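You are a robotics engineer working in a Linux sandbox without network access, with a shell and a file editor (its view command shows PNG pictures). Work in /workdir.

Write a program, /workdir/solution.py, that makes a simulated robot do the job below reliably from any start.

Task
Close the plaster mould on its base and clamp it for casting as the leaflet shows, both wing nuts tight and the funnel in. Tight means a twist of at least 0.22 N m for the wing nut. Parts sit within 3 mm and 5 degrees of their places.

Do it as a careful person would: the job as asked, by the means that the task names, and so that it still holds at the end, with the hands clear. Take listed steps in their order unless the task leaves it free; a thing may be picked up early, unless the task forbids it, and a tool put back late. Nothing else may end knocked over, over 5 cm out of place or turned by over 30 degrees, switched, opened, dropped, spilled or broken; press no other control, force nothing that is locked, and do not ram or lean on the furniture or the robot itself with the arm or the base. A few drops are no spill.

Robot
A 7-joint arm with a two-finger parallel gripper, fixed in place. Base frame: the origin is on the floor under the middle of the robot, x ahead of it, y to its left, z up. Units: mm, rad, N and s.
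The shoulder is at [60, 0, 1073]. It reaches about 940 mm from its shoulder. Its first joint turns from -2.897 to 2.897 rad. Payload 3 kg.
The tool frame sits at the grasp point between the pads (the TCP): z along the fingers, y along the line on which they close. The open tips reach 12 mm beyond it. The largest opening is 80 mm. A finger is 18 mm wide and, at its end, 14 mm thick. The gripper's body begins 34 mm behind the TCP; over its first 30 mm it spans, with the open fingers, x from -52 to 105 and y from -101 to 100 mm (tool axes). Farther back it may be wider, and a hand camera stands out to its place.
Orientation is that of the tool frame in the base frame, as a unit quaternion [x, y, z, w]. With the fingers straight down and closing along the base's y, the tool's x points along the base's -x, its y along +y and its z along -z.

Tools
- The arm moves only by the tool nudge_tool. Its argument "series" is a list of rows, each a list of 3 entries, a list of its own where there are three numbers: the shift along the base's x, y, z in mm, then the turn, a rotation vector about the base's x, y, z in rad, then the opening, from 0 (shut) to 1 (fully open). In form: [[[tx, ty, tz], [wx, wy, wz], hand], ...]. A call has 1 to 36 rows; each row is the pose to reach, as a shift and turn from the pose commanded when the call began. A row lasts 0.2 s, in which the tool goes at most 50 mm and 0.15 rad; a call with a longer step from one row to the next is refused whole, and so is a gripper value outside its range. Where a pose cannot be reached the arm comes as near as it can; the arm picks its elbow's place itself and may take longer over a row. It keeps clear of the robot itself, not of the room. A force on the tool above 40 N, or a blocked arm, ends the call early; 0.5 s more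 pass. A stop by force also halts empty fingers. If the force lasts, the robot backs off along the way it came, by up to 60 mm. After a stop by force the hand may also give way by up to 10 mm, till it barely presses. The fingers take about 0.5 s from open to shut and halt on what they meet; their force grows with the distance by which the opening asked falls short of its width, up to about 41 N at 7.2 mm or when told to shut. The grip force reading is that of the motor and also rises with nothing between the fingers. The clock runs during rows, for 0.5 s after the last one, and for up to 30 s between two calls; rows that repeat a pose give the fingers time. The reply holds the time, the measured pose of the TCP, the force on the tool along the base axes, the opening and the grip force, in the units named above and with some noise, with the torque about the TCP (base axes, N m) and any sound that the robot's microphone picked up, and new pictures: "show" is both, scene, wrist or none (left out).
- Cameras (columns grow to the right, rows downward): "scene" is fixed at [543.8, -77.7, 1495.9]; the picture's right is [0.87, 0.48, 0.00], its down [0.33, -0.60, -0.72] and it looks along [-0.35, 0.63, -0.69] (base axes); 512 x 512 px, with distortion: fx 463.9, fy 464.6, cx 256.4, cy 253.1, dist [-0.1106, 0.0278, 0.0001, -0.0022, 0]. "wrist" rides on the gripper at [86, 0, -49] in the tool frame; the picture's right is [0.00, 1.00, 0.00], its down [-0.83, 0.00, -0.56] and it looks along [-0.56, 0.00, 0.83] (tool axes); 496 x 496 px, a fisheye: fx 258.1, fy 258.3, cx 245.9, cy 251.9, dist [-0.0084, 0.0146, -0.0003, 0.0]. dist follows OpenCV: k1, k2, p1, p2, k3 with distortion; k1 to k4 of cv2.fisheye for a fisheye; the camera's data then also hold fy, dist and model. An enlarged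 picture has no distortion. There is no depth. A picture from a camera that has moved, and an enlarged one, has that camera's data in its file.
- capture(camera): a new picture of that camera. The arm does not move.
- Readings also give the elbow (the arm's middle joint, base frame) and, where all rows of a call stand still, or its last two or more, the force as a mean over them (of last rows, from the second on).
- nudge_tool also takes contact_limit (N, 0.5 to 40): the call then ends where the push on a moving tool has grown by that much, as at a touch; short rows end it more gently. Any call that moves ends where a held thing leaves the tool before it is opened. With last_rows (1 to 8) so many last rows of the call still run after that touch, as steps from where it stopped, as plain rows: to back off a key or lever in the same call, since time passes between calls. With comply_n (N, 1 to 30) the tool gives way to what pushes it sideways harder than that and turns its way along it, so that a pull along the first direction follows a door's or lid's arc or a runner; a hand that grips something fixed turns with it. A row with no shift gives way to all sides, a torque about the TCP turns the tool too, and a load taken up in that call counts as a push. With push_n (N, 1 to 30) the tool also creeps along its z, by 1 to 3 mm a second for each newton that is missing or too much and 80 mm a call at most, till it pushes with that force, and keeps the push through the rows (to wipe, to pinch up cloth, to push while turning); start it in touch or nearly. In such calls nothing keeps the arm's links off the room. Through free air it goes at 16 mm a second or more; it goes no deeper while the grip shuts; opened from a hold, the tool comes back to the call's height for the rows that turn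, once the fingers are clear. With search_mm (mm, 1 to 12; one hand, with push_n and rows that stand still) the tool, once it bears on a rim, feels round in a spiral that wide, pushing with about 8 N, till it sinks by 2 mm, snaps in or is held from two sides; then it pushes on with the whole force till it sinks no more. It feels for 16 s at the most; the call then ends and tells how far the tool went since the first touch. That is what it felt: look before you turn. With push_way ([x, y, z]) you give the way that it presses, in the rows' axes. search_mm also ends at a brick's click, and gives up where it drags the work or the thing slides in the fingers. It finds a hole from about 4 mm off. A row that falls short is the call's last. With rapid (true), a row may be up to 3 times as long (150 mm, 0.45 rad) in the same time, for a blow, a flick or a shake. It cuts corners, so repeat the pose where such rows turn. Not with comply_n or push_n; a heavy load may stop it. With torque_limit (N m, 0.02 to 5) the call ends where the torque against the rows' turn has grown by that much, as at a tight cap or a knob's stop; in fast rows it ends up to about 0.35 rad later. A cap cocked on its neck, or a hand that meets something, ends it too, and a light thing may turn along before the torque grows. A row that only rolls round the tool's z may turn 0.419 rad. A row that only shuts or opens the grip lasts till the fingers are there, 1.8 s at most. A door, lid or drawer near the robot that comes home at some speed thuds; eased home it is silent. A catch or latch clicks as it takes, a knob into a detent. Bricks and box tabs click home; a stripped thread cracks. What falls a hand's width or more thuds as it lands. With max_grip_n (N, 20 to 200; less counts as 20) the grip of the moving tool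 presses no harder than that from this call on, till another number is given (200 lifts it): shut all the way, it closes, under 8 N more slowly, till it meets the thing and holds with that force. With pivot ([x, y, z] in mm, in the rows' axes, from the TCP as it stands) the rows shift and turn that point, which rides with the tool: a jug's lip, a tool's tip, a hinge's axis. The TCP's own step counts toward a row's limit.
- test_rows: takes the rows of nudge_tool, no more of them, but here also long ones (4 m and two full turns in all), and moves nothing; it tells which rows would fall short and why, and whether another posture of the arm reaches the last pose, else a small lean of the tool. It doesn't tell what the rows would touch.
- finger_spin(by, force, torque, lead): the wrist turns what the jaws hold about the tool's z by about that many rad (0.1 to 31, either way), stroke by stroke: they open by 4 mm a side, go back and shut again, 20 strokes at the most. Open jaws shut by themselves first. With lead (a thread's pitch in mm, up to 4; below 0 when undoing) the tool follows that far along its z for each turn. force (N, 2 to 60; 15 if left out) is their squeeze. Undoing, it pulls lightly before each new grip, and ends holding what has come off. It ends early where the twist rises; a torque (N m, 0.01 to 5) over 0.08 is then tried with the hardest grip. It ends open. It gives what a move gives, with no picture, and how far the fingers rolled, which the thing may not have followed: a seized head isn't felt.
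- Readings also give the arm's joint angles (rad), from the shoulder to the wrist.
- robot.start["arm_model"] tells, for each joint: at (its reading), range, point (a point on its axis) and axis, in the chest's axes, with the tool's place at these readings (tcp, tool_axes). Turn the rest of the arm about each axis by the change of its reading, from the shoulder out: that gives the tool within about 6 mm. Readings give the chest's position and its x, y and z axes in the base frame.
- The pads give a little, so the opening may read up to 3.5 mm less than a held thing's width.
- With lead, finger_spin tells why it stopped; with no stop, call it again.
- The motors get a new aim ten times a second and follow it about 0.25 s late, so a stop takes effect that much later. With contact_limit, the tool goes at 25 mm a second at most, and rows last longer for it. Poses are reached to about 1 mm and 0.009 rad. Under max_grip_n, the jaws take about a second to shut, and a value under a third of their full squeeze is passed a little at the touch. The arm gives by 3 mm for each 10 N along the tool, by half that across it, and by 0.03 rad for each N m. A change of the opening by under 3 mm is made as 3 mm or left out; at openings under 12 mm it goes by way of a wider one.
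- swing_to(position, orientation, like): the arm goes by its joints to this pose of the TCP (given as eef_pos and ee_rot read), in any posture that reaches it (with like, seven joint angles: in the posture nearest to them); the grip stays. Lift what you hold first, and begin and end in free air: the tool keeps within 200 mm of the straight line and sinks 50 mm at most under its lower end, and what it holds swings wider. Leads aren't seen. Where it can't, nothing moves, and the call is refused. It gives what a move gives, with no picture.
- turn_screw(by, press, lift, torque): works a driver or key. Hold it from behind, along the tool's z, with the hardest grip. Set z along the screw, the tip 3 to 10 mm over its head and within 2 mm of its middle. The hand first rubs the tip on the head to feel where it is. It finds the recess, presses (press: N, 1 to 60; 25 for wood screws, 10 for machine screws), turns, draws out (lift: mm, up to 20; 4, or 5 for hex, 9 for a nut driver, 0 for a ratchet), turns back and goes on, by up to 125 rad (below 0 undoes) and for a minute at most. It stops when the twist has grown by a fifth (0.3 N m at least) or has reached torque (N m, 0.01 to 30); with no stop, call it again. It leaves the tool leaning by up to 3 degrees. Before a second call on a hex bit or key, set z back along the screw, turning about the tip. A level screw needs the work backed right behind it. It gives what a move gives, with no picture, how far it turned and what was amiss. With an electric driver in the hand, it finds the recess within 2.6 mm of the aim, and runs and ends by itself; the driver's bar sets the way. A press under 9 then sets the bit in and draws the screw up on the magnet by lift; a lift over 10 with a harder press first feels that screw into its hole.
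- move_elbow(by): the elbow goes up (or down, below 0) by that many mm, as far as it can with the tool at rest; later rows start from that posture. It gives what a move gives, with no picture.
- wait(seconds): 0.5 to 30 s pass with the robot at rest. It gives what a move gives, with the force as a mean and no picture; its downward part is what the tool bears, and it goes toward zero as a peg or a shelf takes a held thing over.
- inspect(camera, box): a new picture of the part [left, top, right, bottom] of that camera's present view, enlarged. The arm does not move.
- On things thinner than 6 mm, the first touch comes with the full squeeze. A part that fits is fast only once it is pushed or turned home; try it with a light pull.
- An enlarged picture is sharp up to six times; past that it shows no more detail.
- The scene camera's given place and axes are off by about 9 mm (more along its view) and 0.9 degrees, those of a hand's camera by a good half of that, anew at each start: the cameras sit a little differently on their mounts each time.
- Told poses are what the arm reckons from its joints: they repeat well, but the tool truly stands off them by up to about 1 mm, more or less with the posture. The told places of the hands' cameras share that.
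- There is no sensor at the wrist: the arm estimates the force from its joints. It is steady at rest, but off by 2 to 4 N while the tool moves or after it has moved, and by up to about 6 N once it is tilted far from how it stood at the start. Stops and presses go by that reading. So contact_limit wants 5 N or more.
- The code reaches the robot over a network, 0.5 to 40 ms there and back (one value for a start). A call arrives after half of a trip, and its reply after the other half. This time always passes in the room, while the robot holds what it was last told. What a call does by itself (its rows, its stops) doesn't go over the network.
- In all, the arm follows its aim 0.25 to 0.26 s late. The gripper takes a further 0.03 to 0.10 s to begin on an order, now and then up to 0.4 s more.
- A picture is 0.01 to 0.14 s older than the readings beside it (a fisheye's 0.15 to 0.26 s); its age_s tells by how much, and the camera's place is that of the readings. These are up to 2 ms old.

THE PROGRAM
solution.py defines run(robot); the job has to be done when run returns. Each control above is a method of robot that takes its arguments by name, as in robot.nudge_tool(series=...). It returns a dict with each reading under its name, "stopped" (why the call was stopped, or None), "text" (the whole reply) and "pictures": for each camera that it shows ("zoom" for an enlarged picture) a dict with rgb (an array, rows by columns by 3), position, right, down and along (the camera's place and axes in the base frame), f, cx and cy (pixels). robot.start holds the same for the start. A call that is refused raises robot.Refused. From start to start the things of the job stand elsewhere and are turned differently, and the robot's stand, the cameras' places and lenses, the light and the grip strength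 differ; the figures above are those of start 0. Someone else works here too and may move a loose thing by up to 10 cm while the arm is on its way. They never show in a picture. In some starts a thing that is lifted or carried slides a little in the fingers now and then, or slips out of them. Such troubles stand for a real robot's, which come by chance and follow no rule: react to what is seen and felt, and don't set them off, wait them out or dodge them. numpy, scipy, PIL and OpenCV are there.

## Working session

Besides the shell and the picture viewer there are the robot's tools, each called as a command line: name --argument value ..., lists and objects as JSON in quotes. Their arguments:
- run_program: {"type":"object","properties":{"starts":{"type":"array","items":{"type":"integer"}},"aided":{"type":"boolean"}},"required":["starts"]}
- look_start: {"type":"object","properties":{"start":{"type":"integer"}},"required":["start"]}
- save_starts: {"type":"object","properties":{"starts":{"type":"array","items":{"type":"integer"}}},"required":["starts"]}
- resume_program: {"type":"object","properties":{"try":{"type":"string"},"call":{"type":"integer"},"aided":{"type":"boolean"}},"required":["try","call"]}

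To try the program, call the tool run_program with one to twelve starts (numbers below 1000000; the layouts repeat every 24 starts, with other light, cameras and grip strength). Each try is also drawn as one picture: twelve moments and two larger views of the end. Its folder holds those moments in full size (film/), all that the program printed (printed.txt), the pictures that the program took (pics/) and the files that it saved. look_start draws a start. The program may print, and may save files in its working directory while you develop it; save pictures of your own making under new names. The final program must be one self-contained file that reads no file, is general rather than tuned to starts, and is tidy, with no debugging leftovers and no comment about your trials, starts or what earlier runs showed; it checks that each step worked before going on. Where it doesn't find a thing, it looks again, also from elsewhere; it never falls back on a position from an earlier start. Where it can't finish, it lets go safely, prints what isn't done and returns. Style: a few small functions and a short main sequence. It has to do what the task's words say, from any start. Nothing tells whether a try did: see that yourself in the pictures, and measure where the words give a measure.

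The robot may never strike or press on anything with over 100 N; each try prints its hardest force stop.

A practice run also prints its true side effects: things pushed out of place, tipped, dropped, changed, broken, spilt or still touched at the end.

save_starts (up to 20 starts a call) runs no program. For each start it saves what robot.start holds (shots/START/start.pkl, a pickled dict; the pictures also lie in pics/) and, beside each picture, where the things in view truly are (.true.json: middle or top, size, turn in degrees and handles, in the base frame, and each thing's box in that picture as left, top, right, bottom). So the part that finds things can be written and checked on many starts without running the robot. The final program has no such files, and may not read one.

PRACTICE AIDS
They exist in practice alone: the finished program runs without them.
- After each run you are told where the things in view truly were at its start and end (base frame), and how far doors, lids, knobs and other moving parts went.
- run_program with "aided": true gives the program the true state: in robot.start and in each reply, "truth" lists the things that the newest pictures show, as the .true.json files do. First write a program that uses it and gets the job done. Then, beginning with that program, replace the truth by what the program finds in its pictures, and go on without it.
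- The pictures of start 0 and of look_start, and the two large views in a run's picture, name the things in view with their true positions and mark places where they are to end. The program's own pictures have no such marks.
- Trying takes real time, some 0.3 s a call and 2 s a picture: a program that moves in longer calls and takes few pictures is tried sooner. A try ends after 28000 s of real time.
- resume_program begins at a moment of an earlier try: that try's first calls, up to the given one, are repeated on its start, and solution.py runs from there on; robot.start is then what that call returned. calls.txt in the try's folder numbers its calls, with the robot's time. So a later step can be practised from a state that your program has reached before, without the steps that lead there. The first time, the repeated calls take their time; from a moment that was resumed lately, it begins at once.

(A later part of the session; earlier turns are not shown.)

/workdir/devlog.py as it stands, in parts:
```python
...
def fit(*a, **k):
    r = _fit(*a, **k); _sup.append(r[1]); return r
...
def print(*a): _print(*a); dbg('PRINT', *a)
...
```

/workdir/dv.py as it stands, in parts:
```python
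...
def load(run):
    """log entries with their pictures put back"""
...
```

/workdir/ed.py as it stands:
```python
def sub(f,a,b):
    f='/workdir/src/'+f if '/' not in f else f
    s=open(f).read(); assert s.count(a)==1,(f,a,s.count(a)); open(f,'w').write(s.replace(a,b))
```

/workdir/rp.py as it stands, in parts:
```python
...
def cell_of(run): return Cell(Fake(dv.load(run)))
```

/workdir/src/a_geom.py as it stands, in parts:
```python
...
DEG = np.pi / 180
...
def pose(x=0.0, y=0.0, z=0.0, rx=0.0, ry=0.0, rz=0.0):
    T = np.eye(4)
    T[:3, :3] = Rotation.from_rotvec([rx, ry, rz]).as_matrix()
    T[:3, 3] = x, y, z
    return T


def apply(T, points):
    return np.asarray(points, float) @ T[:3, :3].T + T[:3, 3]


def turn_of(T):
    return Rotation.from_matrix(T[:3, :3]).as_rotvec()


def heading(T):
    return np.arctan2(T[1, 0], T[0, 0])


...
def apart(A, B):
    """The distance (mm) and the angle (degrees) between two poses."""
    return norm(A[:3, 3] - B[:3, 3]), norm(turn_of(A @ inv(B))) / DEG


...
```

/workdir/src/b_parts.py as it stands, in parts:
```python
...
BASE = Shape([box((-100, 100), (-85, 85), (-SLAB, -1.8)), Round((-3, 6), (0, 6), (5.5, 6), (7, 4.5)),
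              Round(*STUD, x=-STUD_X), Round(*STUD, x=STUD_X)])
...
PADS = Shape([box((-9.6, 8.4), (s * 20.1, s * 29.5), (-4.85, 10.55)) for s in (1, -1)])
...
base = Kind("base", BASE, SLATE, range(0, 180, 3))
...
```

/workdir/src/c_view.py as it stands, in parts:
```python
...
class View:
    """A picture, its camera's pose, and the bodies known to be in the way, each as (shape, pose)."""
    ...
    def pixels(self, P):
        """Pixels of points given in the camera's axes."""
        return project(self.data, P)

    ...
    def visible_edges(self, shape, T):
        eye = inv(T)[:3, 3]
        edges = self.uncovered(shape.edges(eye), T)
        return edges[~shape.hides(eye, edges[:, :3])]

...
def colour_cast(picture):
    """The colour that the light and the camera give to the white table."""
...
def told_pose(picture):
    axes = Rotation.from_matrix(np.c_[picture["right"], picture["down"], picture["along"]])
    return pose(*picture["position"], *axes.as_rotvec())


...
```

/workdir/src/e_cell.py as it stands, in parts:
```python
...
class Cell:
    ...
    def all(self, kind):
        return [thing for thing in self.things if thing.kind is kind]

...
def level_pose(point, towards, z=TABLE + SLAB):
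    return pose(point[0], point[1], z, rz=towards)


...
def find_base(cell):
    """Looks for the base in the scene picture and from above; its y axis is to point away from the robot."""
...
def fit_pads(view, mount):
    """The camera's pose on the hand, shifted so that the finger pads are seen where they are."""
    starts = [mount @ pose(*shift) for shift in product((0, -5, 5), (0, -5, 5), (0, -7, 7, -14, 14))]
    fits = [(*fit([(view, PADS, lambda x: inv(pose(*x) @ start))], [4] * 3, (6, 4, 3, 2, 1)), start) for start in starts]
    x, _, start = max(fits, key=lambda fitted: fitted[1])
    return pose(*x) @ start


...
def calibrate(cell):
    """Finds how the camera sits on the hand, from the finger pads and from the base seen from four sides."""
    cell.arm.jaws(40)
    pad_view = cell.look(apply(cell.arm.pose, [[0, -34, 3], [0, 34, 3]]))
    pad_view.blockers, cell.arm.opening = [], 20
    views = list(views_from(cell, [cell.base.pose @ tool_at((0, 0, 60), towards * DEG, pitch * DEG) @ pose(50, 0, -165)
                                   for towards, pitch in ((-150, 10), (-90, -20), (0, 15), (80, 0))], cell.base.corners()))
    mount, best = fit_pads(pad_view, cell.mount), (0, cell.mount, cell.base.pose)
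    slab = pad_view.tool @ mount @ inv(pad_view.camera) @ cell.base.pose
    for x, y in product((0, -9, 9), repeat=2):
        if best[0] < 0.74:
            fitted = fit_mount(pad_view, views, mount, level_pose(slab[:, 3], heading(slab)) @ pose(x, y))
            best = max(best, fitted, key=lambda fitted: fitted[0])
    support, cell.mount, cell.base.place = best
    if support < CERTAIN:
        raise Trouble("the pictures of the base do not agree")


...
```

```bash
cd /workdir && cat src/a_geom.py src/c_view.py src/c_search.py
```

```text
"""Closes the plaster mould on its base and clamps it, in the order of the leaflet.

Every part has a small solid model. Its edges are matched with those in the pictures, on the
table, in the fingers and on the mould, and each step is checked before the next one begins.
Units are mm, rad and N; a pose is a 4 x 4 matrix.
"""
from collections import namedtuple
from contextlib import contextmanager
from dataclasses import dataclass
from functools import lru_cache
from itertools import cycle, islice, product

import cv2
import numpy as np
from numpy.linalg import inv, norm
from scipy import fft
from scipy.optimize import least_squares
from scipy.spatial.transform import Rotation

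DEG = np.pi / 180


class Trouble(Exception):
    """A step did not work."""


# ---------------------------------------------------------------- poses

def pose(x=0.0, y=0.0, z=0.0, rx=0.0, ry=0.0, rz=0.0):
    T = np.eye(4)
    T[:3, :3] = Rotation.from_rotvec([rx, ry, rz]).as_matrix()
    T[:3, 3] = x, y, z
    return T


def apply(T, points):
    return np.asarray(points, float) @ T[:3, :3].T + T[:3, 3]


def turn_of(T):
    return Rotation.from_matrix(T[:3, :3]).as_rotvec()


def heading(T):
    return np.arctan2(T[1, 0], T[0, 0])


def wrapped(angle, period=2 * np.pi):
    return (angle + period / 2) % period - period / 2


def nudged(T, shift=(0, 0, 0), turn=(0, 0, 0)):
    """The pose shifted, and turned about its own origin, in the room's axes."""
    return pose(*T[:3, 3] + shift, *turn) @ pose(*-T[:3, 3]) @ T


def tilt(T, up=1):
    """The angle between the pose's z axis and straight up (or down, for -1)."""
    return np.arccos(np.clip(up * T[2, 2], -1, 1))


def righted(T, left=0.0, up=1):
    """The pose turned the shortest way till only so much of its tilt is left."""
    return nudged(T, turn=unit(np.cross(T[:3, 2], [0, 0, up])) * max(0, tilt(T, up) - left))


def apart(A, B):
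    """The distance (mm) and the angle (degrees) between two poses."""
    return norm(A[:3, 3] - B[:3, 3]), norm(turn_of(A @ inv(B))) / DEG


def unit(v):
    return v / np.maximum(norm(v, axis=-1, keepdims=True), 1e-9)


# ---------------------------------------------------------------- solid models

def line(a, b):
    """Points along a straight edge, each with its direction."""
    a, b = np.array(a, float), np.array(b, float)
    n = max(2, int(norm(b - a) / (2 + norm(b - a) / 60)))
    points = a + (np.arange(n)[:, None] + 0.5) / n * (b - a)
    return np.hstack([points, np.tile(unit(b - a), (n, 1))])


class Prism:
    """A convex outline of (u, z) corners, drawn out along a level axis: y if u is x, or x if u is y."""

    def __init__(self, corners, span, along=1):
        self.corners, self.span, self.along = np.array(corners, float), span, along
        inward = unit(np.roll(self.corners, -1, 0) - self.corners)[:, ::-1] * [-1, 1]
        self.inward = inward * np.sign(inward[0] @ (self.corners.mean(0) - self.corners[0]))
        self.offset = (self.inward * self.corners).sum(1)

    def depth(self, P):
        depth = np.minimum(P[..., self.along] - self.span[0], self.span[1] - P[..., self.along])
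        for (a, b), offset in zip(self.inward, self.offset):
            depth = np.minimum(depth, a * P[..., 1 - self.along] + b * P[..., 2] - offset)
        return depth

    def creases(self):
        near, far = (np.insert(self.corners, self.along, end, axis=1) for end in self.span)
        return np.vstack([line(a, b) for a, b in (*zip(near, far), *zip(near, np.roll(near, 1, 0)),
                                                  *zip(far, np.roll(far, 1, 0)))])

    def outline(self, eye):
        return []


def box(x, y, z):
    return Prism([(x[0], z[0]), (x[1], z[0]), (x[1], z[1]), (x[0], z[1])], sorted(y))


class Round:
    """A body of revolution about an upright axis; its profile is a list of (z, radius)."""

    def __init__(self, *profile, x=0.0):
        self.z, self.r = np.array(profile, float).T
        self.x = x

    def depth(self, P):
        side = np.interp(P[..., 2], self.z, self.r) - np.hypot(P[..., 0] - self.x, P[..., 1])
        return np.minimum(side, np.minimum(P[..., 2] - self.z[0], self.z[-1] - P[..., 2]))

    def creases(self):
        a = [np.linspace(0, 2 * np.pi, int(16 + 2 * r), endpoint=False) + 0.04 for r in self.r]
        return np.vstack([np.c_[self.x + r * np.cos(t), r * np.sin(t), z + 0 * t, -np.sin(t), np.cos(t), 0 * t]
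                          for z, r, t in zip(self.z, self.r, a)])

    def outline(self, eye):
        lines, away = [], np.hypot(eye[0] - self.x, eye[1])
        for z0, r0, z1, r1 in zip(self.z, self.r, self.z[1:], self.r[1:]):
            cos = (r0 + (eye[2] - z0) * (r1 - r0) / max(z1 - z0, 1e-6)) / max(away, 1e-6)
            if z1 - z0 > 3 and abs(cos) < 0.95:
                for t in np.arctan2(eye[1], eye[0] - self.x) + np.array([1, -1]) * np.arccos(cos):
                    lines.append(line(*[[self.x + r * np.cos(t), r * np.sin(t), z] for z, r in ((z0, r0), (z1, r1))]))
        return lines


class Shape:
    """Solids less holes, with the edges that a picture can show."""

    def __init__(self, solids, holes=(), drawn=()):
        self.solids, self.holes = solids, holes
        edges = np.vstack([s.creases() for s in (*solids, *holes)])
        u = unit(np.cross(edges[:, 3:], [0.48, 0.6, 0.64]))
        v = np.cross(edges[:, 3:], u)
        share = np.mean([self.depth(edges[:, :3] + 0.4 * (np.cos(t) * u + np.sin(t) * v)) > 0
                         for t in np.arange(36) * 10 * DEG], axis=0)
        self.creases = np.vstack([edges[(abs(share - 0.5) > 0.07) & (abs(share - 0.5) < 0.42)], *drawn])
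        self.skin = np.vstack([edges] + [e for s in solids for eye in np.eye(3)[:2] * 1e4 for e in s.outline(eye)])[:, :3]
        self.skin = self.skin[self.depth(self.skin) > -0.1]
        self.low, self.high = self.skin.min(0), self.skin.max(0)
        self.middle, self.radius = (self.low + self.high) / 2, norm(self.high - self.low) / 2
        cloud = np.random.default_rng(0).uniform(self.low, self.high, (1500, 3))
        self.core = cloud[self.depth(cloud) > 1][:150]

    def depth(self, P):
        """How far inside the points lie; below 0 outside."""
        inside = np.max([s.depth(P) for s in self.solids], axis=0)
        return np.min([inside] + [-h.depth(P) for h in self.holes], axis=0)

    def depth_of_box(self, P):
        return np.minimum(P - self.low, self.high - P).min(-1)

    def edges(self, eye):
        return np.vstack([self.creases] + [e for s in self.solids for e in s.outline(eye)])

    def hides(self, eye, points, slack=0.0):
        """Which of the points it hides from the eye."""
        ray = eye - points
        ray = np.where(abs(ray) < 1e-6, 1e-6, ray)
        ends = np.sort([(self.low - slack - 0.5 - points) / ray, (self.high + slack + 0.5 - points) / ray], axis=0)
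        first, last = np.maximum(ends[0].max(1), 0), np.minimum(ends[1].min(1), 1)
        hidden = first < last
        t = first[hidden, None] + (last - first)[hidden, None] * np.linspace(0.02, 1, 40) ** 1.5
        hidden[hidden] = (self.depth(points[hidden, None] + t[..., None] * ray[hidden, None]) > 0.2 - slack).any(1)
        return hidden


def gap(a, where_a, b, where_b):
    """About how far apart two shapes are, 30 at the most; below 0 where they overlap."""
    least = 30.0
    for one, other, T in ((a, b, inv(where_b) @ where_a), (b, a, inv(where_a) @ where_b)):
        if other.depth_of_box(apply(T, one.middle)) < -one.radius - least:
            break
        P = apply(T, one.skin)
        P = P[other.depth_of_box(P) > -least]
        least = min(least, -other.depth(P).max(initial=-least))
    return least


def lowest(shape, T):
    return apply(T, shape.skin)[:, 2].min()


def stood(shape, T):
    """The pose, shifted so that the shape's middle is over the origin and its lowest point on z = 0."""
    return pose(*-apply(T, shape.middle)[:2], -lowest(shape, T)) @ T


# ---------------------------------------------------------------- pictures

class View:
    """A picture, its camera's pose, and the bodies known to be in the way, each as (shape, pose)."""

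    def __init__(self, picture, camera, white, tool=None, opening=0):
        self.data, self.camera, self.tool, self.clear_side = picture, camera, tool, np.array([0, 0, 1])
        self.blockers = self.hand = [] if tool is None else [(fingers(round(opening)), tool)]
        if tool is not None:
            self.clear_side = np.cross(*apply(inv(camera) @ tool, [(22, 50, -32), (22, -50, -32)]))
        self.image = (picture["rgb"] / white).astype(np.float32)
        hue, saturation, value = np.moveaxis(cv2.cvtColor(cv2.blur(self.image, (3, 3)), cv2.COLOR_RGB2HSV), -1, 0)
        self.hsv = wrapped(hue, 360), saturation, value / np.percentile(value[::4, ::4], 90)
        grain = self.image - cv2.GaussianBlur(self.image, (0, 0), 1.5)
        self.grain = float(np.clip(np.percentile(abs(grain[::3, ::3]), 45), 0.5, 3))

    def pixels(self, P):
        """Pixels of points given in the camera's axes."""
        return project(self.data, P)

    def sample(self, image, pixels):
        x, y = np.moveaxis(pixels.astype(np.float32), -1, 0)
        return cv2.remap(image, x, y, cv2.INTER_LINEAR, borderMode=cv2.BORDER_REPLICATE)

    def shows(self, P):
        size = np.array(self.image.shape[1::-1])
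        inside = (abs(self.pixels(P) - size / 2) < size / 2 - 4).all(-1)
        return inside & (P[..., 2] > 0.4 * norm(P, axis=-1)) & (P @ self.clear_side > 0)

    def tinted(self, colour):
        """1 where the picture has this colour."""
        return np.all([(low <= v) & (v <= high) for v, (low, high) in zip(self.hsv, colour)], axis=0).astype(np.float32)

    def uncovered(self, points, T):
        """Those of the points, at the pose T in the camera's axes, that nothing else hides."""
        points = points[self.shows(apply(T, points[:, :3]))]
        for other, where in self.blockers:
            to_other = inv(where) @ self.camera
            points = points[~other.hides(to_other[:3, 3], apply(to_other @ T, points[:, :3]), slack=0.8)]
        return points

    def visible_edges(self, shape, T):
        eye = inv(T)[:3, 3]
        edges = self.uncovered(shape.edges(eye), T)
        return edges[~shape.hides(eye, edges[:, :3])]

    def match(self, edges, T, reach):
        """For each edge point: the picture's edge near it, the normal, mm per pixel, and how clear it is."""
        P = apply(T, edges[:, :3])
        at = self.pixels(P)
        along = self.pixels(P + edges[:, 3:] @ T[:3, :3].T) - at
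        normal = unit(along)[:, ::-1] * [1, -1]
        across = unit(np.cross(P, edges[:, 3:] @ T[:3, :3].T))
        scale = 1 / np.maximum(abs(((self.pixels(P + across) - at) * normal).sum(1)), 1e-3)
        span = np.clip(reach / scale, 1.5, 60)
        steps = np.arange(-int(span.max()) - 5, int(span.max()) + 6)
        strip = np.mean([self.sample(self.image, (at + k * along)[:, None] + steps[:, None] * normal[:, None])
                         for k in np.linspace(-1.2, 1.2, 7)], axis=0)
        slope = strip[:, 5:-3] - strip[:, 3:-5]
        sharp = np.minimum(norm(slope, axis=2), norm(slope - (strip[:, 8:] - strip[:, 6:-2]
                                                              + strip[:, 2:-6] - strip[:, :-8]) / 2, axis=2))
        slope, steps = norm(slope, axis=2), steps[5:-5]
        left, mid, right = slope[:, :-2], slope[:, 1:-1], slope[:, 2:]
        clear = sharp[:, 1:-1] ** 2 / (sharp[:, 1:-1] ** 2 + (5 * self.grain) ** 2) * ((mid >= left) & (mid > right))
        merit = clear * (1 + 0.1 * np.log1p(mid)) * np.maximum(1 - (steps / (span[:, None] + 1)) ** 2, 0)
        i = np.arange(len(P)), merit.argmax(1)
        shift = steps[i[1]] + (right[i] - left[i]) / np.maximum(2 * (2 * mid[i] - left[i] - right[i]), 1e-3) * (merit[i] > 0)
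        return at + shift[:, None] * normal, normal, scale, clear[i] * (merit[i] > 0)


def colour_cast(picture):
    """The colour that the light and the camera give to the white table."""
    pixels = picture["rgb"].reshape(-1, 3)
    pixels = pixels[pixels.max(1) < 252]
    low, high = np.percentile(pixels.sum(1), (65, 90))
    white = np.median(pixels[(pixels.sum(1) >= low) & (pixels.sum(1) <= high)], axis=0)
    return white / white.mean()


def told_pose(picture):
    axes = Rotation.from_matrix(np.c_[picture["right"], picture["down"], picture["along"]])
    return pose(*picture["position"], *axes.as_rotvec())


def project(camera, P):
    x, y, z = np.moveaxis(P, -1, 0)
    k = camera.get("dist", np.zeros(5))
    if camera.get("model") == "fisheye":
        r = np.maximum(np.hypot(x, y), 1e-9)
        t = np.arctan2(r, z)
        gain = t * np.polyval([k[3], k[2], k[1], k[0], 1], t * t) / r
        a, b = x * gain, y * gain
    else:
        x, y = x / np.maximum(z, 1), y / np.maximum(z, 1)
        r2 = x * x + y * y
        gain = np.polyval([k[4], k[1], k[0], 1], np.minimum(r2, 2))
        a = x * gain + 2 * k[2] * x * y + k[3] * (r2 + 2 * x * x)
        b = y * gain + 2 * k[3] * x * y + k[2] * (r2 + 2 * y * y)
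    return np.stack([camera["f"] * a + camera["cx"], camera.get("fy", camera["f"]) * b + camera["cy"]], -1)


def fit(links, spread, reaches=(6, 4, 3, 2, 1.2, 0.8)):
    """Finds the numbers x that lay the models' edges on those of the pictures.

    A link is (view, shape, function of x that gives the shape's pose in the camera's axes);
    spread tells how far from 0 each number is expected. Returns x and the share of edges found.
    """
    spread = np.array(spread, float)
    x, support = np.zeros(len(spread)), 0.0
    for reach in reaches:
        terms = []
        for view, shape, where in links:
            edges = view.visible_edges(shape, where(x))
            if len(edges) > 5:
                terms.append((view, where, edges[:, :3], *view.match(edges, where(x), reach)))
        if not terms:
            return x, 0.0
        scale, clear = (np.concatenate([t[i] for t in terms]) for i in (5, 6))

        def misses(x):
            return np.concatenate([((view.pixels(apply(where(x), P)) - at) * normal).sum(1)
                                   for view, where, P, at, normal, *_ in terms]) * scale

        J = np.array([misses(x + 1e-3 * s) - misses(x) for s in np.diag(spread)]).T / 1e-3
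        start, step = misses(x), np.zeros(len(x))
        for width in (1.0, 0.6, 0.4, 0.3, 0.25):
            miss = start + J @ step
            weight = clear / (1 + (miss / (width * reach + 0.3 * scale)) ** 2) ** 2 / (0.3 * reach + 0.3 + scale) ** 2
            step -= np.linalg.solve(J.T * weight @ J + np.eye(len(x)), J.T * weight @ miss + x / spread + step)
        x = x + step * spread
        support = np.mean(clear * np.exp(-((start + J @ step) / (0.4 + 0.7 * scale)) ** 2))
    return x, support


def edge_field(view, tint, plane, grid):
    """The picture's edges as if they lay in a plane: strength up to 1, and the direction doubled."""
    P = apply(inv(view.camera) @ plane, grid)
    at = view.pixels(P)
    flat = cv2.GaussianBlur(view.sample(view.image, at), (0, 0), 0.8)
    slope = cv2.Sobel(flat, -1, 1, 0, scale=1 / 8) + 1j * cv2.Sobel(flat, -1, 0, 1, scale=1 / 8)
    field = (slope ** 2).sum(2)
    field /= cv2.dilate(abs(field), np.ones((5, 5))) + (1.2 * view.grain) ** 2
    field *= view.shows(P) * cv2.dilate(view.sample(tint, at), np.ones((5, 5)))
    field = np.dstack([field.real, field.imag])
    return cv2.GaussianBlur(field, (0, 0), 1.0) - cv2.GaussianBlur(field, (0, 0), 3.0)


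def search(views, kind, centre, reach, lying=None):
    """Yields poses round a centre, within reach (x, y), those first where the level edges fit the pictures best."""
    turns, lying = (kind.turns, np.eye(4)) if lying is None else (range(0, 360, 10), stood(kind.shape, lying))
    edges = kind.shape.edges(inv(lying)[:3, 2] * 1e4)
    level = np.hstack([apply(lying, edges[:, :3]), edges[:, 3:] @ lying[:3, :3].T])
    level, tints = level[abs(level[:, 5]) < 0.35], [view.tinted(kind.colour) for view in views]
    cell = np.clip(np.sqrt(2 * kind.shape.radius) / 6, 1.2, 4)
    rim = int(norm(level[:, :2], axis=1).max() / cell) + 2
    nx, ny = (int(r / cell) for r in reach)
    grid = np.dstack(np.meshgrid(np.arange(-nx - rim, nx + rim + 1), np.arange(-ny - rim, ny + rim + 1), [0])) * cell
    size = [cv2.getOptimalDFTSize(n) for n in grid.shape[:2]]
    layers, scores, turns = [], [], np.multiply(turns, DEG)
    while len(level):
        top = level[:, 2] > level[:, 2].max() - 3.1
        if top.sum() > 12:
            plane = centre @ pose(z=level[top, 2].mean())
            field = sum(edge_field(view, tint, plane, grid) for view, tint in zip(views, tints))
            layers.append((level[top], fft.fft2(field[..., 0] + 1j * field[..., 1], size)))
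        level = level[~top]
    for turn in turns:
        total = 0
        for edges, spectrum in layers:
            stencil = np.zeros(size, np.complex64)
            x, y = np.rint(apply(pose(rz=turn), edges[:, :3])[:, :2] / cell).astype(int).T + rim
            np.add.at(stencil, (y, x), -((edges[:, 3] + 1j * edges[:, 4]) * np.exp(1j * turn)) ** 2)
            total = total + spectrum * fft.fft2(stencil).conj()
        scores.append(fft.ifft2(total).real[:2 * ny + 1, :2 * nx + 1])
    scores = np.array(scores)
    for _ in range(300):
        k, i, j = np.unravel_index(scores.argmax(), scores.shape)
        yield centre @ pose((j - nx) * cell, (i - ny) * cell, rz=turns[k]) @ lying
        scores[np.cos(turns - turns[k]) > 0.96, max(i - 3, 0):i + 4, max(j - 3, 0):j + 4] -= 1e3


def patches(view, kind, known):
    """Where the picture has the part's colour, apart from the known things that have it too."""
    tint = view.tinted(kind.colour)
    for thing in (thing for thing in known if thing.kind.colour is kind.colour or thing.kind is leaflet):
        P = apply(inv(view.camera) @ thing.pose, thing.kind.shape.skin)
        if view.shows(P).any():
            cv2.fillConvexPoly(tint, cv2.convexHull(view.pixels(P[P[:, 2] > 0.3 * norm(P, axis=1)]).astype(np.int32)), 0)
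    return cv2.GaussianBlur(tint, (0, 0), 1.2)


def tumble(views, kind, centre, reach, known):
    """Yields poses turned anyhow, those first that lie best within the pictures' patches of the part's colour."""
    rng, tints = np.random.default_rng(0), [patches(view, kind, known) for view in views]

    def votes(points):
        seen = [apply(inv(view.camera), points) for view in views]
        total = sum(view.shows(P) * view.sample(tint, view.pixels(P)) for view, tint, P in zip(views, tints, seen))
        total *= points[..., 2] > TABLE - 1
        for thing in known:
            P = apply(inv(thing.pose), points)
            near = (total > 0) & (thing.kind.shape.depth_of_box(P) > 0)
            total[near] *= thing.kind.shape.depth(P[near]) < 1
        return total

    seeds = apply(centre, rng.uniform(-np.array(reach), reach, (600, 600, 3)))
    at = seeds.reshape(-1, 3)[np.argsort(-votes(seeds).ravel() - rng.random(360000))[:500]]
    body = np.vstack([rng.choice(kind.shape.core, 25), rng.choice(kind.shape.skin, 45) * 0.96 + 0.04 * kind.shape.middle])
    body -= kind.shape.middle
    turns, scores = Rotation.random(len(at), random_state=0).as_matrix(), np.zeros(len(at))
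    for size in np.geomspace(1, 0.06, 70):
        new_turns = Rotation.from_rotvec(rng.normal(0, 0.8 * size, at.shape)).as_matrix() @ turns
        new_at = at + rng.normal(0, 0.25 * kind.shape.radius * size, at.shape)
        new_scores = votes(new_at[:, None] + body @ new_turns.transpose(0, 2, 1)).mean(1)
        better = new_scores > scores
        turns[better], at[better], scores[better] = new_turns[better], new_at[better], new_scores[better]
    for i in np.argsort(-scores):
        yield pose(*at[i], *Rotation.from_matrix(turns[i]).as_rotvec()) @ pose(*-kind.shape.middle)


LEVEL = 4, 4, 0.01, 1e-4, 1e-4, 0.08


def refine(views, kind, guess, spread=LEVEL, reaches=None):
    """Fits a pose near a guess; returns it with a score, from 0 to 1, for its edges and its colour."""
    x, support = fit([(v, kind.shape, lambda x, v=v: inv(v.camera) @ nudged(guess, x[:3], x[3:])) for v in views],
                     spread, reaches or np.geomspace(spread[0] + 1.5, 1.2, 4))
    found, tints, seen = nudged(guess, x[:3], x[3:]), [0.7] * 5, 0
    for view in views:
        T = inv(view.camera) @ found
        core = view.uncovered(kind.shape.core, T)
        seen += len(view.visible_edges(kind.shape, T))
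        if len(core):
            tints.extend(view.sample(view.tinted(kind.colour), view.pixels(apply(T, core))[None])[0])
    return found, support * min(1, 1.4 * np.mean(tints)) * min(1, 6 * seen / len(kind.shape.creases))
```

```bash
cd /workdir && cat rp.py off.py devlog.py ed.py && ls runs | tr '\n' ' '
```

```text
import dv, off
from off import *
class End(BaseException): pass
class Fake:
    class Refused(Exception): pass
    def __init__(s, L): s.L = L; s.start = L[0][2]; s.i = 0
    def __getattr__(s, name):
        def g(**k):
            s.i += 1
            if s.i >= len(s.L) or s.L[s.i][0] != name: raise End(f'log ends or differs at {s.i}: {name}')
            return s.L[s.i][2]
        return g
def cell_of(run): return Cell(Fake(dv.load(run)))
"""offline cell from a saved state"""
import pickle, types, sys
src = ''.join(open(f'/workdir/src/{f}').read() for f in sorted(__import__('os').listdir('/workdir/src')) if f.endswith('.py'))
exec(src)
np.set_printoptions(precision=1, suppress=True, linewidth=160)
def offline(run, call):
    S = pickle.load(open(f'/workdir/runs/{run}/states.pkl', 'rb'))[call]
    c = Cell.__new__(Cell); a = Arm.__new__(Arm); a.robot = c.robot = None; c.arm = a; c.snags = []
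    a.aim = a.pose = np.array(S['aim']); a.opening = a.width = S['opening']; a.shoulder = np.array(S['shoulder'])
    c.lens, c.mount, c.told_mount, c.white = S['lens'], np.array(S['mount']), np.array(S['told_mount']), np.array(S['white'])
    kinds = {k.name: k for k in globals().values() if isinstance(k, Kind)}
    c.things = [Thing(kinds[n], np.array(p)) for n, _, p, _ in S['things']]; c.base = c.things[0]
    for t, (_, car, _, more) in zip(c.things, S['things']): t.carrier = {'arm': a, 'base': c.base, None: None}[car]; t.step = next((x for x in STEPS if x.name == more['step']), None)
    return c
def rel(cell, T):
    D = inv(cell.base.pose) @ T
    return f'{D[:3, 3]} yaw {heading(D) / DEG:.1f} tilt {np.degrees(tilt(D)):.1f}'


# ---- development only
import time as _time
class Logged:
    def __init__(s, robot):
        s._r = robot; s.start = robot.start; s.Refused = robot.Refused; s.log = [('start', {}, robot.start)]; s.states = {}
    def __getattr__(s, name):
        f = getattr(s._r, name)
        def g(**k):
            s.states[len(s.log) - 1 + _R[1]] = _state()
            if len(s.log) > globals().get('CAP', 1000): raise SystemExit('cap')
            r = f(**k); s.log.append((name, k, r))
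            if r.get('stopped') and 'as was asked' not in r['stopped']: dbg('   stopped:', str(r['stopped'])[:70], 'F', r.get('ft_force'), 'Mz', r['moment'][2], r['eef_pos'])
            return r
        return g
    def save(s):
        import pickle
        out = []
        for n, k, r in s.log:
            r = dict(r)
            r['pictures'] = {c: {**p, 'rgb': None} for c, p in (r.get('pictures') or {}).items()}
            out.append((n, k, r))
        pickle.dump(out, open('log.pkl', 'wb'))
        s.states[len(s.log) - 1 + _R[1]] = _state(); pickle.dump(s.states, open('states.pkl', 'wb'))
_C = [None]
_init = Cell.__init__
def _ini(s, robot): _init(s, robot); _C[0] = s
Cell.__init__ = _ini
def _state():
    c = _C[0]
    if c is None: return None
    return dict(things=[(t.kind.name, 'arm' if t.carrier is c.arm else 'base' if t.carrier else None, t.place.tolist(), {'step': t.step and t.step.name}) for t in c.things], last_seen=None if c.last_seen is None else c.last_seen.tolist(),
                mount=c.mount.tolist(), told_mount=c.told_mount.tolist(), white=None if c.white is None else c.white.tolist(), aim=c.arm.aim.tolist(), opening=float(c.arm.opening),
                lens={k: np.asarray(v).tolist() for k, v in c.lens.items() if k != 'rgb'}, shoulder=c.arm.shoulder.tolist())
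def restore(robot, S):
    c = Cell.__new__(Cell); a = Arm.__new__(Arm); a.robot = c.robot = robot; c.arm = a
    a.note(robot.wait(seconds=0.5)); a.aim, a.opening, a.shoulder = np.array(S['aim']), S['opening'], np.array(S['shoulder'])
    c.lens, c.mount, c.told_mount, c.white = S['lens'], np.array(S['mount']), np.array(S['told_mount']), np.array(S['white'])
    kinds = {k.name: k for k in globals().values() if isinstance(k, Kind)}
    c.things = [Thing(kinds[n], np.array(p)) for n, _, p, _ in S['things']]; c.base = c.things[0]
    for t, (_, car, _, more) in zip(c.things, S['things']): t.carrier = {'arm': a, 'base': c.base, None: None}[car]; t.step = next((x for x in STEPS if x.name == more['step']), None)
    c.snags = []; c.last_seen = np.array(S.get('last_seen') or a.pose[:3, 3])
    _C[0] = c
    return c
_R = [None]; _lines = []; _shots = []
np.set_printoptions(precision=1, suppress=True, linewidth=160)
def dbg(*a):
    _lines.append(f'[{len(_R[0].log) - 1 + _R[1]}] ' + ' '.join(str(x) for x in a))
def rel(cell, T):
    D = inv(cell.base.pose) @ T if cell.base else T
    return f'{D[:3, 3]} yaw {heading(D) / DEG:.1f} tilt {tilt(D) / DEG:.1f}'
def _draw(view, items):
    im = view.data['rgb'].copy()
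    for shape, T in items:
        Tc = inv(view.camera) @ T
        for u, v in view.pixels(apply(Tc, view.visible_edges(shape, Tc)[:, :3])):
            cv2.circle(im, (int(round(u * 16)), int(round(v * 16))), 13, (255, 0, 255), -1, cv2.LINE_AA, 4)
    return im
def shot(view, shape, T, label):
    im = _draw(view, [(shape, T)]); n = len(_R[0].log) - 1 + _R[1]
    cv2.putText(im, f'{n} {label}', (4, 18), 0, .6, (255, 0, 0), 2)
    cv2.imwrite(f'dbg_{n:03d}_{len(_shots):03d}.jpg', im[..., ::-1]); _shots.append(n)
_refine, _fits = refine, []
def refine(*a, **k):
    r = _refine(*a, **k); _fits.append(r); return r
_bf, _measure, _quiet = Cell.best_fit, Cell.measure, [False]
def best_fit(s, views, kind, *a, **k):
    r = _bf(s, views, kind, *a, **k)
    if not _quiet[0]:
        dbg('fit', kind.name, len(views), f'{r[1]:.2f}', rel(s, r[0]) if r[0] is not None else '', 'LOW' if r[1] < CERTAIN else '')
        if r[0] is not None and len(views) < 3: shot(views[-1], kind.shape, r[0], f'{kind.name} {r[1]:.2f}')
    return r
_fa = fit_anyhow
def fit_anyhow(cell, views, kind, point, reach):
    _quiet[0] = True; _fits.clear(); t = _time.process_time(); R = _fa(cell, views, kind, point, reach); _quiet[0] = False; r = (R + [(None, 0)])[0]; reach = reach[0]
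    rival = [f[1] for f in sorted(_fits, key=lambda f: -f[1]) if r[0] is not None and (norm(apply(f[0], kind.shape.middle) - apply(r[0], kind.shape.middle)) > 6 or f[0][:3, 2] @ r[0][:3, 2] < .95)]
    dbg('ANYHOW', kind.name, len(views), f'reach {reach:.0f} score {r[1]:.2f}', f'next {rival[0]:.2f}' if rival else '', rel(cell, r[0]) if r[0] is not None else '', f'{_time.process_time() - t:.0f}s', _truth(cell, kind, r[0]))
    if r[0] is not None: shot(views[-1], kind.shape, r[0], f'any {kind.name} {r[1]:.2f}')
    return R
def _truth(cell, kind, T):
    for n, k, r in _R[0].log[::-1][:6]:
        c = [t for t in r.get('truth') or [] if kind.name.split()[-1] in t['name'] and 'rest' not in t['name']]
        if c and T is not None:
            m = apply(T, kind.shape.middle); t = min(c, key=lambda t: norm(t['centre'] - m)); return f"| true off {m - t['centre']} tilt {t['tilt']}"
    return ''
def measure(s, views, thing, *a, **k):
    _fits.clear(); before = thing.pose; r = _measure(s, views, thing, *a, **k); T, sc = _fits[-1]
    D = inv(before) @ T
    dbg('measure', thing.kind.name, 'held' if thing.carrier is s.arm else '', f'{sc:.2f}', 'by', D[:3, 3], turn_of(D) / DEG, rel(s, T) if thing is not s.base and thing.carrier is not s.arm else '', '' if r else 'FAILED')
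    if thing is not s.base or sc < .6: shot(views[-1], thing.kind.shape, T, f'{thing.kind.name} {sc:.2f}')
    return r
Cell.best_fit, Cell.measure = best_fit, measure
_mg, _fit, _sup = measure_grasp, fit, []
def fit(*a, **k):
    r = _fit(*a, **k); _sup.append(r[1]); return r
def measure_grasp(cell, views, thing):
    P = thing.place; _sup.clear(); r = _mg(cell, views, thing); D = thing.place @ inv(P)
    dbg('grasp', thing.kind.name, D[:3, 3], turn_of(D) / DEG, f'{max(_sup):.2f} w', cell.arm.width, '' if r else 'FAILED'); shot(views[-1], thing.kind.shape, thing.pose, 'grasp'); return r
_pu, _lo, _pd = pick_up, lower, put_down
def pick_up(cell, thing, g):
    A = thing.pose @ g.start
    dbg('PICK', thing.kind.name, f'cost {g.cost:.1f} lean {apart(g.start, g.tool)[1]:.0f} w {g.width}', rel(cell, A @ DOWN), 'room %.0f' % cell.room(A, g.opening, [thing], (), [g.swing] if g.swing else RAISED), 'spare %.0f twist %.0f swing %.0f' % (cell.arm.posture(A, g.swing)[0], cell.arm.twist(A) / DEG, g.swing / DEG))
    return _pu(cell, thing, g)
def put_down(cell, thing, goal):
    A = goal @ inv(thing.place); dbg('PUT', thing.kind.name, rel(cell, goal), 'tool', rel(cell, A @ DOWN), 'room %.0f' % cell.room(A, cell.arm.width + 14, [thing])); return _pd(cell, thing, goal)
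def lower(arm, tool, press):
    r = _lo(arm, tool, press); dbg('lower', r, arm.pose[:3, 3] - tool[:3, 3], _R[0].log[-1][2]['ft_force']); return r
# drops set off on purpose, to test the recovery: DROPS = {kind name: count}
DROPS, _follow, _rng = {}, Arm.follow, np.random.default_rng()
def follow(s, poses, **limits):
    held = _C[0].held() if _C[0] else []
    if held and not s.opening and len(poses) > 6 and not limits and DROPS.get(held[0].kind.name, 0) > 0 and _rng.random() < globals().get('CHANCE', 1):
        DROPS[held[0].kind.name] -= 1; k = int(_rng.integers(1, min(len(poses) - 2, 33))); rows = poses[:k + 2]
        series = [[(T[:3, 3] - s.aim[:3, 3]).tolist(), turn_of(T @ inv(s.aim)).tolist(), 0.0 if i < k else min(1.0, (s.width + 16) / 80)] for i, T in enumerate(rows)]
        s.note(s.robot.nudge_tool(series=series)); s.aim = s.pose if s.stop else rows[-1]; _follow(s, [s.aim] * 3)
        dbg('DROP', held[0].kind.name, f'row {k} of {len(poses)}', rel(_C[0], held[0].pose), 'w', s.width); raise Trouble('the part slipped out of the fingers')
    r = _follow(s, poses, **limits)
    if 'short' in s.stop: dbg('   stopped: fell short', [l for l in _R[0].log[-1][2]['text'].split('\n') if 'reach' in l])
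    return r
Arm.follow = follow
_print = print
def print(*a): _print(*a); dbg('PRINT', *a)
_run = run
def run(robot):
    import traceback, pickle
    robot = Logged(robot); _R[:] = [robot, globals().get('FROM', 0)]; t0 = _time.process_time()
    try: globals().get('trial', _run)(robot)
    except BaseException: _print(traceback.format_exc()[-90:]); dbg(traceback.format_exc())
    robot.save(); dbg(f'cpu {_time.process_time() - t0:.0f}')
    open('dbg.txt', 'w').write('\n'.join(_lines) + '\n')
def sub(f,a,b):
    f='/workdir/src/'+f if '/' not in f else f
    s=open(f).read(); assert s.count(a)==1,(f,a,s.count(a)); open(f,'w').write(s.replace(a,b))
002_start0 003_start1 004_start1 005_start1 006_start1 007_start0 007_start1 007_start3 007_start5 007_start7 007_start8 008_start10 008_start11 008_start2 008_start4 008_start6 008_start9 009_start11 010_start11 010_start2 010_start4 011_start11 012_start11 013_start11 014_start11 015_start11 016_start11 017_start2 017_start6 017_start9 018_start0 018_start1 018_start10 018_start3 018_start4 018_start5 018_start6 018_start7 018_start8 018_start9 019_start9 020_start9 021_start9 022_start9 023_start9 024_start24 024_start25 024_start28 024_start29 024_start30 024_start32 024_start34 026_start28 026_start32 026_start49 026_start51 027_start32 028_start32 029_start49 030_start49 031_start12 031_start13 031_start14 031_start15 031_start16 031_start17 032_start16 033_start12 034_start12 035_start18 035_start19 035_start20 035_start21 035_start22 035_start23 037_start23 037_start45 037_start61 038_start23 038_start45 039_start16 039_start45 039_start51 040_start242 040_start243 040_start249 040_start251 040_start252 040_start256 040_start261 040_start263 
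```

```bash
cd /workdir && cat > t26.py <<'EOF'
from rp import *
import time
for run in sys.argv[1:]:
    L=dv.load(run); c=cell_of(run)
    i=next(i for i,(n,k,r) in enumerate(L) if n=='inspect')
    r=L[i][2]; pic=r['pictures']['zoom']
    j=next(i for i,(n,k,r) in enumerate(L) if n=='capture')
    c.white=colour_cast(L[j][2]['pictures']['wrist'])
    tool=told_pose(pic)@inv(c.told_mount)
    v=View(pic,tool@c.mount,c.white,tool,40); v.blockers=[]
    S=pickle.load(open(f'/workdir/runs/{run}/states.pkl','rb')); final=np.array(S[max(S)]['mount'])
    t=time.time()
    starts=[c.mount@pose(*s) for s in product((0,-5,5,-10,10,-15,15),(0,-5,5,-10,10,-15,15),(0,-7,7,-14,14))]
    fits=[(*fit([(v,PADS,lambda x: inv(pose(*x)@st))],[4]*3,(6,4,3,2,1)),st) for st in starts]
    sols=[]
    for x,sc,st in sorted(fits,key=lambda f:-f[1]):
        p=(pose(*x)@st)[:3,3]
        for s in sols:
            if norm(s[0]-p)<2: s[2]+=1; s[3]=min(s[3],norm((inv(c.mount)@st)[:2,3],np.inf)); break
        else: sols.append([p,sc,1,norm((inv(c.mount)@st)[:2,3],np.inf)])
    print(run,'final-told (cam axes)',(inv(c.told_mount)@final)[:3,3],'%.0fs'%(time.time()-t),' | '.join(f"{s[0]-final[:3,3]} {s[1]:.2f} n{s[2]} r{s[3]:.0f}" for s in sols[:3]))
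EOF
python3 t26.py 040_start243 040_start242 040_start249 040_start251 040_start252 040_start256 040_start261 040_start263 039_start16 039_start45 039_start51 035_start18 035_start19 035_start20 035_start21 035_start22 031_start12 031_start13 031_start14 031_start15 031_start17
```

```text
040_start243 final-told (cam axes) [11.7 -2.8 -1. ] 3s [-0.2 -0.3 -0.8] 0.73 n9 r10 | [ 1.7  0.3 -1.8] 0.68 n1 r15 | [-12.7 -26.   11.2] 0.59 n1 r15
040_start242 final-told (cam axes) [ 1.6 -1.1 -1.2] 4s [0.7 0.5 0.9] 0.70 n7 r0 | [-2.   8.2 17.3] 0.52 n1 r10 | [ 5.4  1.8 -2. ] 0.51 n1 r5
040_start249 final-told (cam axes) [3.3 4.  4.9] 4s [0.1 0.3 0.2] 0.69 n5 r5 | [-10.    5.    6.2] 0.56 n2 r10 | [ 6.6  2.2 -3.6] 0.53 n2 r5
040_start251 final-told (cam axes) [-0.3 -2.7 -2. ] 4s [0.5 0.3 0.6] 0.70 n5 r0 | [ 2.3  0.  -0.4] 0.65 n3 r5 | [-2.6  3.7 17.9] 0.54 n1 r10
040_start252 final-told (cam axes) [-1.8  2.3 -3.5] 3s [-0.   1.   0.7] 0.69 n7 r0 | [ 2.   1.2 -0.6] 0.65 n2 r0 | [-12.5  -3.8   6.7] 0.54 n4 r5
040_start256 final-told (cam axes) [3.2 0.1 1.5] 3s [ 0.6 -0.2 -0.1] 0.68 n12 r0 | [-18.3 -19.9  -3. ] 0.60 n1 r15 | [ 7.2 11.  11.8] 0.54 n2 r10
040_start261 final-told (cam axes) [4.6 6.2 9.1] 3s [-0.3  0.4 -0.2] 0.67 n7 r5 | [ 4.  11.8 -3.7] 0.52 n2 r15 | [ 4.1 12.6 10.6] 0.51 n1 r15
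040_start263 final-told (cam axes) [ 3.6  4.8 -5.9] 3s [ 1.8  0.6 -0.5] 0.72 n6 r5 | [14.6 -3.7 17.8] 0.58 n1 r15 | [-13.1  11.6  -1.4] 0.54 n1 r15
039_start16 final-told (cam axes) [-2.3  0.9 -5.9] 3s [-0.6  0.1 -0.6] 0.72 n6 r0 | [ 1.5  0.5 -1.8] 0.69 n4 r0 | [-20.2 -13.3   1.7] 0.66 n1 r15
039_start45 final-told (cam axes) [ 2.2  3.1 -3.9] 3s [-0.   1.2  0.3] 0.68 n6 r5 | [ 2.3  1.5 -1.1] 0.63 n3 r0 | [ 8.5 13.1 10.4] 0.58 n2 r15
039_start51 final-told (cam axes) [-0.8 -3.8 17.4] 3s [ 0.1 -0.7 -0.4] 0.72 n3 r5 | [-13.1 -16.2 -15.1] 0.62 n1 r15 | [ 3.4 15.3  1.8] 0.57 n1 r15
035_start18 final-told (cam axes) [-5.3  3.1 -2.5] 3s [ 0.1  1.  -0.1] 0.72 n4 r5 | [ 2.   1.3 -1.2] 0.64 n2 r5 | [  6.  -10.3  11. ] 0.62 n3 r15
035_start19 final-told (cam axes) [ 3.8 -0.7 -8.3] 3s [-0.  -0.4  0. ] 0.73 n5 r0 | [ 0.5 12.2 26.8] 0.58 n1 r15 | [ -8.4 -12.6  -8.7] 0.58 n2 r10
035_start20 final-told (cam axes) [ 1.1  1.  -5.8] 4s [0.4 0.6 0.3] 0.73 n8 r0 | [ 2.5  1.  -0.9] 0.67 n2 r5 | [ -3.2 -19.8  -7.8] 0.65 n1 r15
035_start21 final-told (cam axes) [-0.8  4.2  2.2] 3s [ 0.4 -0.   0.4] 0.75 n4 r0 | [ 2.2  0.1 -0.6] 0.67 n1 r0 | [ 5.6 -1.3 -2.7] 0.60 n2 r5
035_start22 final-told (cam axes) [ 0.7 -3.1 13.1] 3s [ 0.  -0.2 -0.3] 0.68 n4 r0 | [-16.3  15.   -7.9] 0.54 n1 r15 | [ 6.7 14.6  8.6] 0.53 n1 r15
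031_start12 final-told (cam axes) [-1.2  3.3  8.7] 3s [ 0.4 -0.3 -0.2] 0.64 n6 r0 | [ 8.2  1.4 -3.9] 0.52 n2 r0 | [ 7.2 -2.4 -3.5] 0.47 n2 r5
031_start13 final-told (cam axes) [ 1.6 -0.2  1.1] 3s [-0.9  0.4 -1. ] 0.68 n7 r0 | [ 1.   0.4 -2.2] 0.62 n2 r5 | [  4.6 -17.6 -14.1] 0.58 n2 r15
031_start14 final-told (cam axes) [ 5.3 -2.7 -1.9] 3s [-0.3  0.8 -0.7] 0.66 n5 r5 | [-13.1   4.8   5. ] 0.54 n3 r10 | [ 7.5  3.2 -4.7] 0.52 n2 r10
031_start15 final-told (cam axes) [ 6.  -3.6  0.3] 4s [-0.6 -0.1 -0.3] 0.69 n5 r5 | [ 1.4  0.3 -1.4] 0.64 n1 r10 | [-13.    4.1   5. ] 0.57 n3 r10
031_start17 final-told (cam axes) [-1.7 -0.2  5.4] 3s [-0.3  0.4 -0.6] 0.68 n7 r0 | [ 1.4 -8.2 14.3] 0.56 n1 r10 | [-19.2 -13.3  -0.8] 0.50 n1 r15
```

```bash
cd /workdir && cat > /tmp/p.py <<'EOF'
from ed import sub
sub('e_cell.py','''    """The camera's pose on the hand, shifted so that the finger pads are seen where they are."""
    starts = [mount @ pose(*shift) for shift in product((0, -5, 5), (0, -5, 5), (0, -7, 7, -14, 14))]
    fits = [(*fit([(view, PADS, lambda x: inv(pose(*x) @ start))], [4] * 3, (6, 4, 3, 2, 1)), start) for start in starts]
    x, _, start = max(fits, key=lambda fitted: fitted[1])
    return pose(*x) @ start
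''','''    """The three best places for the camera on the hand, by how well the finger pads are seen where they are."""
    shifts, chosen = product(range(-15, 16, 5), range(-15, 16, 5), range(-21, 22, 7)), []
    fits = [(*fit([(view, PADS, lambda x: inv(pose(*x) @ start))], [4] * 3, (6, 4, 3, 2, 1)), start)
            for start in (mount @ pose(*shift) for shift in shifts)]
    for x, _, start in sorted(fits, key=lambda fitted: 0.002 * apart(fitted[2], mount)[0] - fitted[1]):
        if len(chosen) < 3 and all(apart(pose(*x) @ start, other)[0] > 4 for other in chosen):
            chosen.append(pose(*x) @ start)
    return chosen
''')
sub('e_cell.py','''    mount, best = fit_pads(pad_view, cell.mount), (0, cell.mount, cell.base.pose)
    slab = pad_view.tool @ mount @ inv(pad_view.camera) @ cell.base.pose
    for x, y in product((0, -9, 9), repeat=2):
        if best[0] < 0.74:
            fitted = fit_mount(pad_view, views, mount, level_pose(slab[:, 3], heading(slab)) @ pose(x, y))
''','''    best = 0, cell.mount, cell.base.pose
    for mount, x, y in product(fit_pads(pad_view, cell.mount), (0, -9, 9), (0, -9, 9)):
        if best[0] < 0.74:
            slab = pad_view.tool @ mount @ inv(pad_view.camera) @ cell.base.pose
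            fitted = fit_mount(pad_view, views, mount, level_pose(slab[:, 3], heading(slab)) @ pose(x, y))
''')
EOF
PYTHONPATH=. python3 /tmp/p.py && cat > t25.py <<'EOF'
from rp import *
import glob
fm=off.fit_mount; fp=off.fit_pads; R=[]
def fit_mount(pv,views,mount,slab):
    r=fm(pv,views,mount,slab); R.append(r[0]); return r
off.fit_mount=fit_mount
for run in sys.argv[1:]:
    c=cell_of(run); R.clear()
    S=pickle.load(open(f'/workdir/runs/{run}/states.pkl','rb')); final=np.array(S[max(S)]['mount'])
    try:
        find_base(c); calibrate(c); print(run, np.round(R,2).tolist(), c.mount[:3,3]-final[:3,3], turn_of(inv(final)@c.mount)/DEG)
    except (Trouble,End) as e: print(run,e)
EOF
python3 t25.py 040_start243 040_start242 040_start249 040_start251 040_start252 040_start256 040_start261 040_start263 039_start16 039_start45 039_start51
```

```text
040_start243 [0.76] [ 0.2 -0.  -0.1] [ 0.   0.  -0.1]
040_start242 [0.79] [ 0. -0. -0.] [-0.  0. -0.]
040_start249 [0.8] [-0.  0. -0.] [ 0. -0.  0.]
040_start251 [0.8] [-0. -0. -0.] [ 0.  0. -0.]
040_start252 [0.66, 0.66, 0.66, 0.57, 0.37, 0.37, 0.66, 0.66, 0.66, 0.38, 0.65, 0.37, 0.28, 0.65, 0.31, 0.37, 0.41, 0.38, 0.37, 0.36, 0.34, 0.28, 0.28, 0.29, 0.42, 0.66, 0.36] [-0. -0. -0.] [ 0.  0. -0.]
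040_start256 [0.76] [-0. -0. -0.] [ 0. -0. -0.]
040_start261 [0.77] [-0. -0. -0.] [0. 0. 0.]
040_start263 [0.81] [-0. -0.  0.] [ 0.  0. -0.]
039_start16 [0.81] [-0. -0.  0.] [0. 0. 0.]
039_start45 [0.8] [ 0.  0. -0.] [ 0. -0.  0.]
039_start51 [0.8] [ 0. -0. -0.] [-0.  0. -0.]
```

```bash
cd /workdir && cat t24.py | head -30; cat > t27.py <<'EOF'
from rp import *
fm=off.fit_mount; R=[]
def fit_mount(pv,views,mount,slab):
    r=fm(pv,views,mount,slab); R.append((r,pv,views)); return r
off.fit_mount=fit_mount
c=cell_of(sys.argv[1]); find_base(c); calibrate(c)
r,pv,views=max(R,key=lambda r:r[0][0]); ims=[]
for v in views:
    v.camera=v.tool@c.mount; im=v.data['rgb'].copy(); T=inv(v.camera)@c.base.pose
    for u,w in v.pixels(apply(T,v.visible_edges(BASE,T)[:,:3])): cv2.circle(im,(int(u*16),int(w*16)),13,(255,0,255),-1,cv2.LINE_AA,4)
    ims.append(im); print(v.grain)
cv2.imwrite('v/a.png',np.vstack([np.hstack(ims[:2]),np.hstack(ims[2:])])[...,::-1])
EOF
python3 t27.py 040_start252
```

```text
exec(open('off.py').read())
import dv
run='040_start261'; L=dv.load(run)
def view_at(c,i):
    pic=list(L[i][2]['pictures'].values())[0]; tool=told_pose(pic)@inv(c.told_mount); j=max(k for k in range(i) if 'eef_pos' in L[k][2]); tool[:3,3]=L[j][2]['eef_pos']; c.arm.pose=tool
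    return View(pic,tool@c.mount,c.white,tool,L[j][2]['gripper_width'])
def draw(v,shape,T):
    im=v.data['rgb'].copy(); Tc=inv(v.camera)@T
    for u,w in v.pixels(apply(Tc,v.visible_edges(shape,Tc)[:,:3])): cv2.circle(im,(int(u),int(w)),1,(255,0,255),-1)
    core=v.uncovered(shape.core,Tc)
    for u,w in v.pixels(apply(Tc,core)): cv2.circle(im,(int(u),int(w)),2,(0,255,0),-1)
    return im
if __name__=='__main__':
  c=offline(run,348); ims=[]
  for i in range(346,355):
    if L[i][2].get('pictures'):
        v=view_at(c,i); c.seeing([v],c.base); print(i,len(v.visible_edges(BASE,inv(v.camera)@c.base.pose)),len(BASE.creases),refine([v],base,c.base.pose,CLOSE,FINE)[1]); ims.append(cv2.resize(draw(v,BASE,c.base.pose),(400,400)))
  cv2.imwrite('v/a.png',np.hstack(ims)[...,::-1])
1.421539306640625
1.627673625946045
1.3997454643249512
1.470598578453064
```

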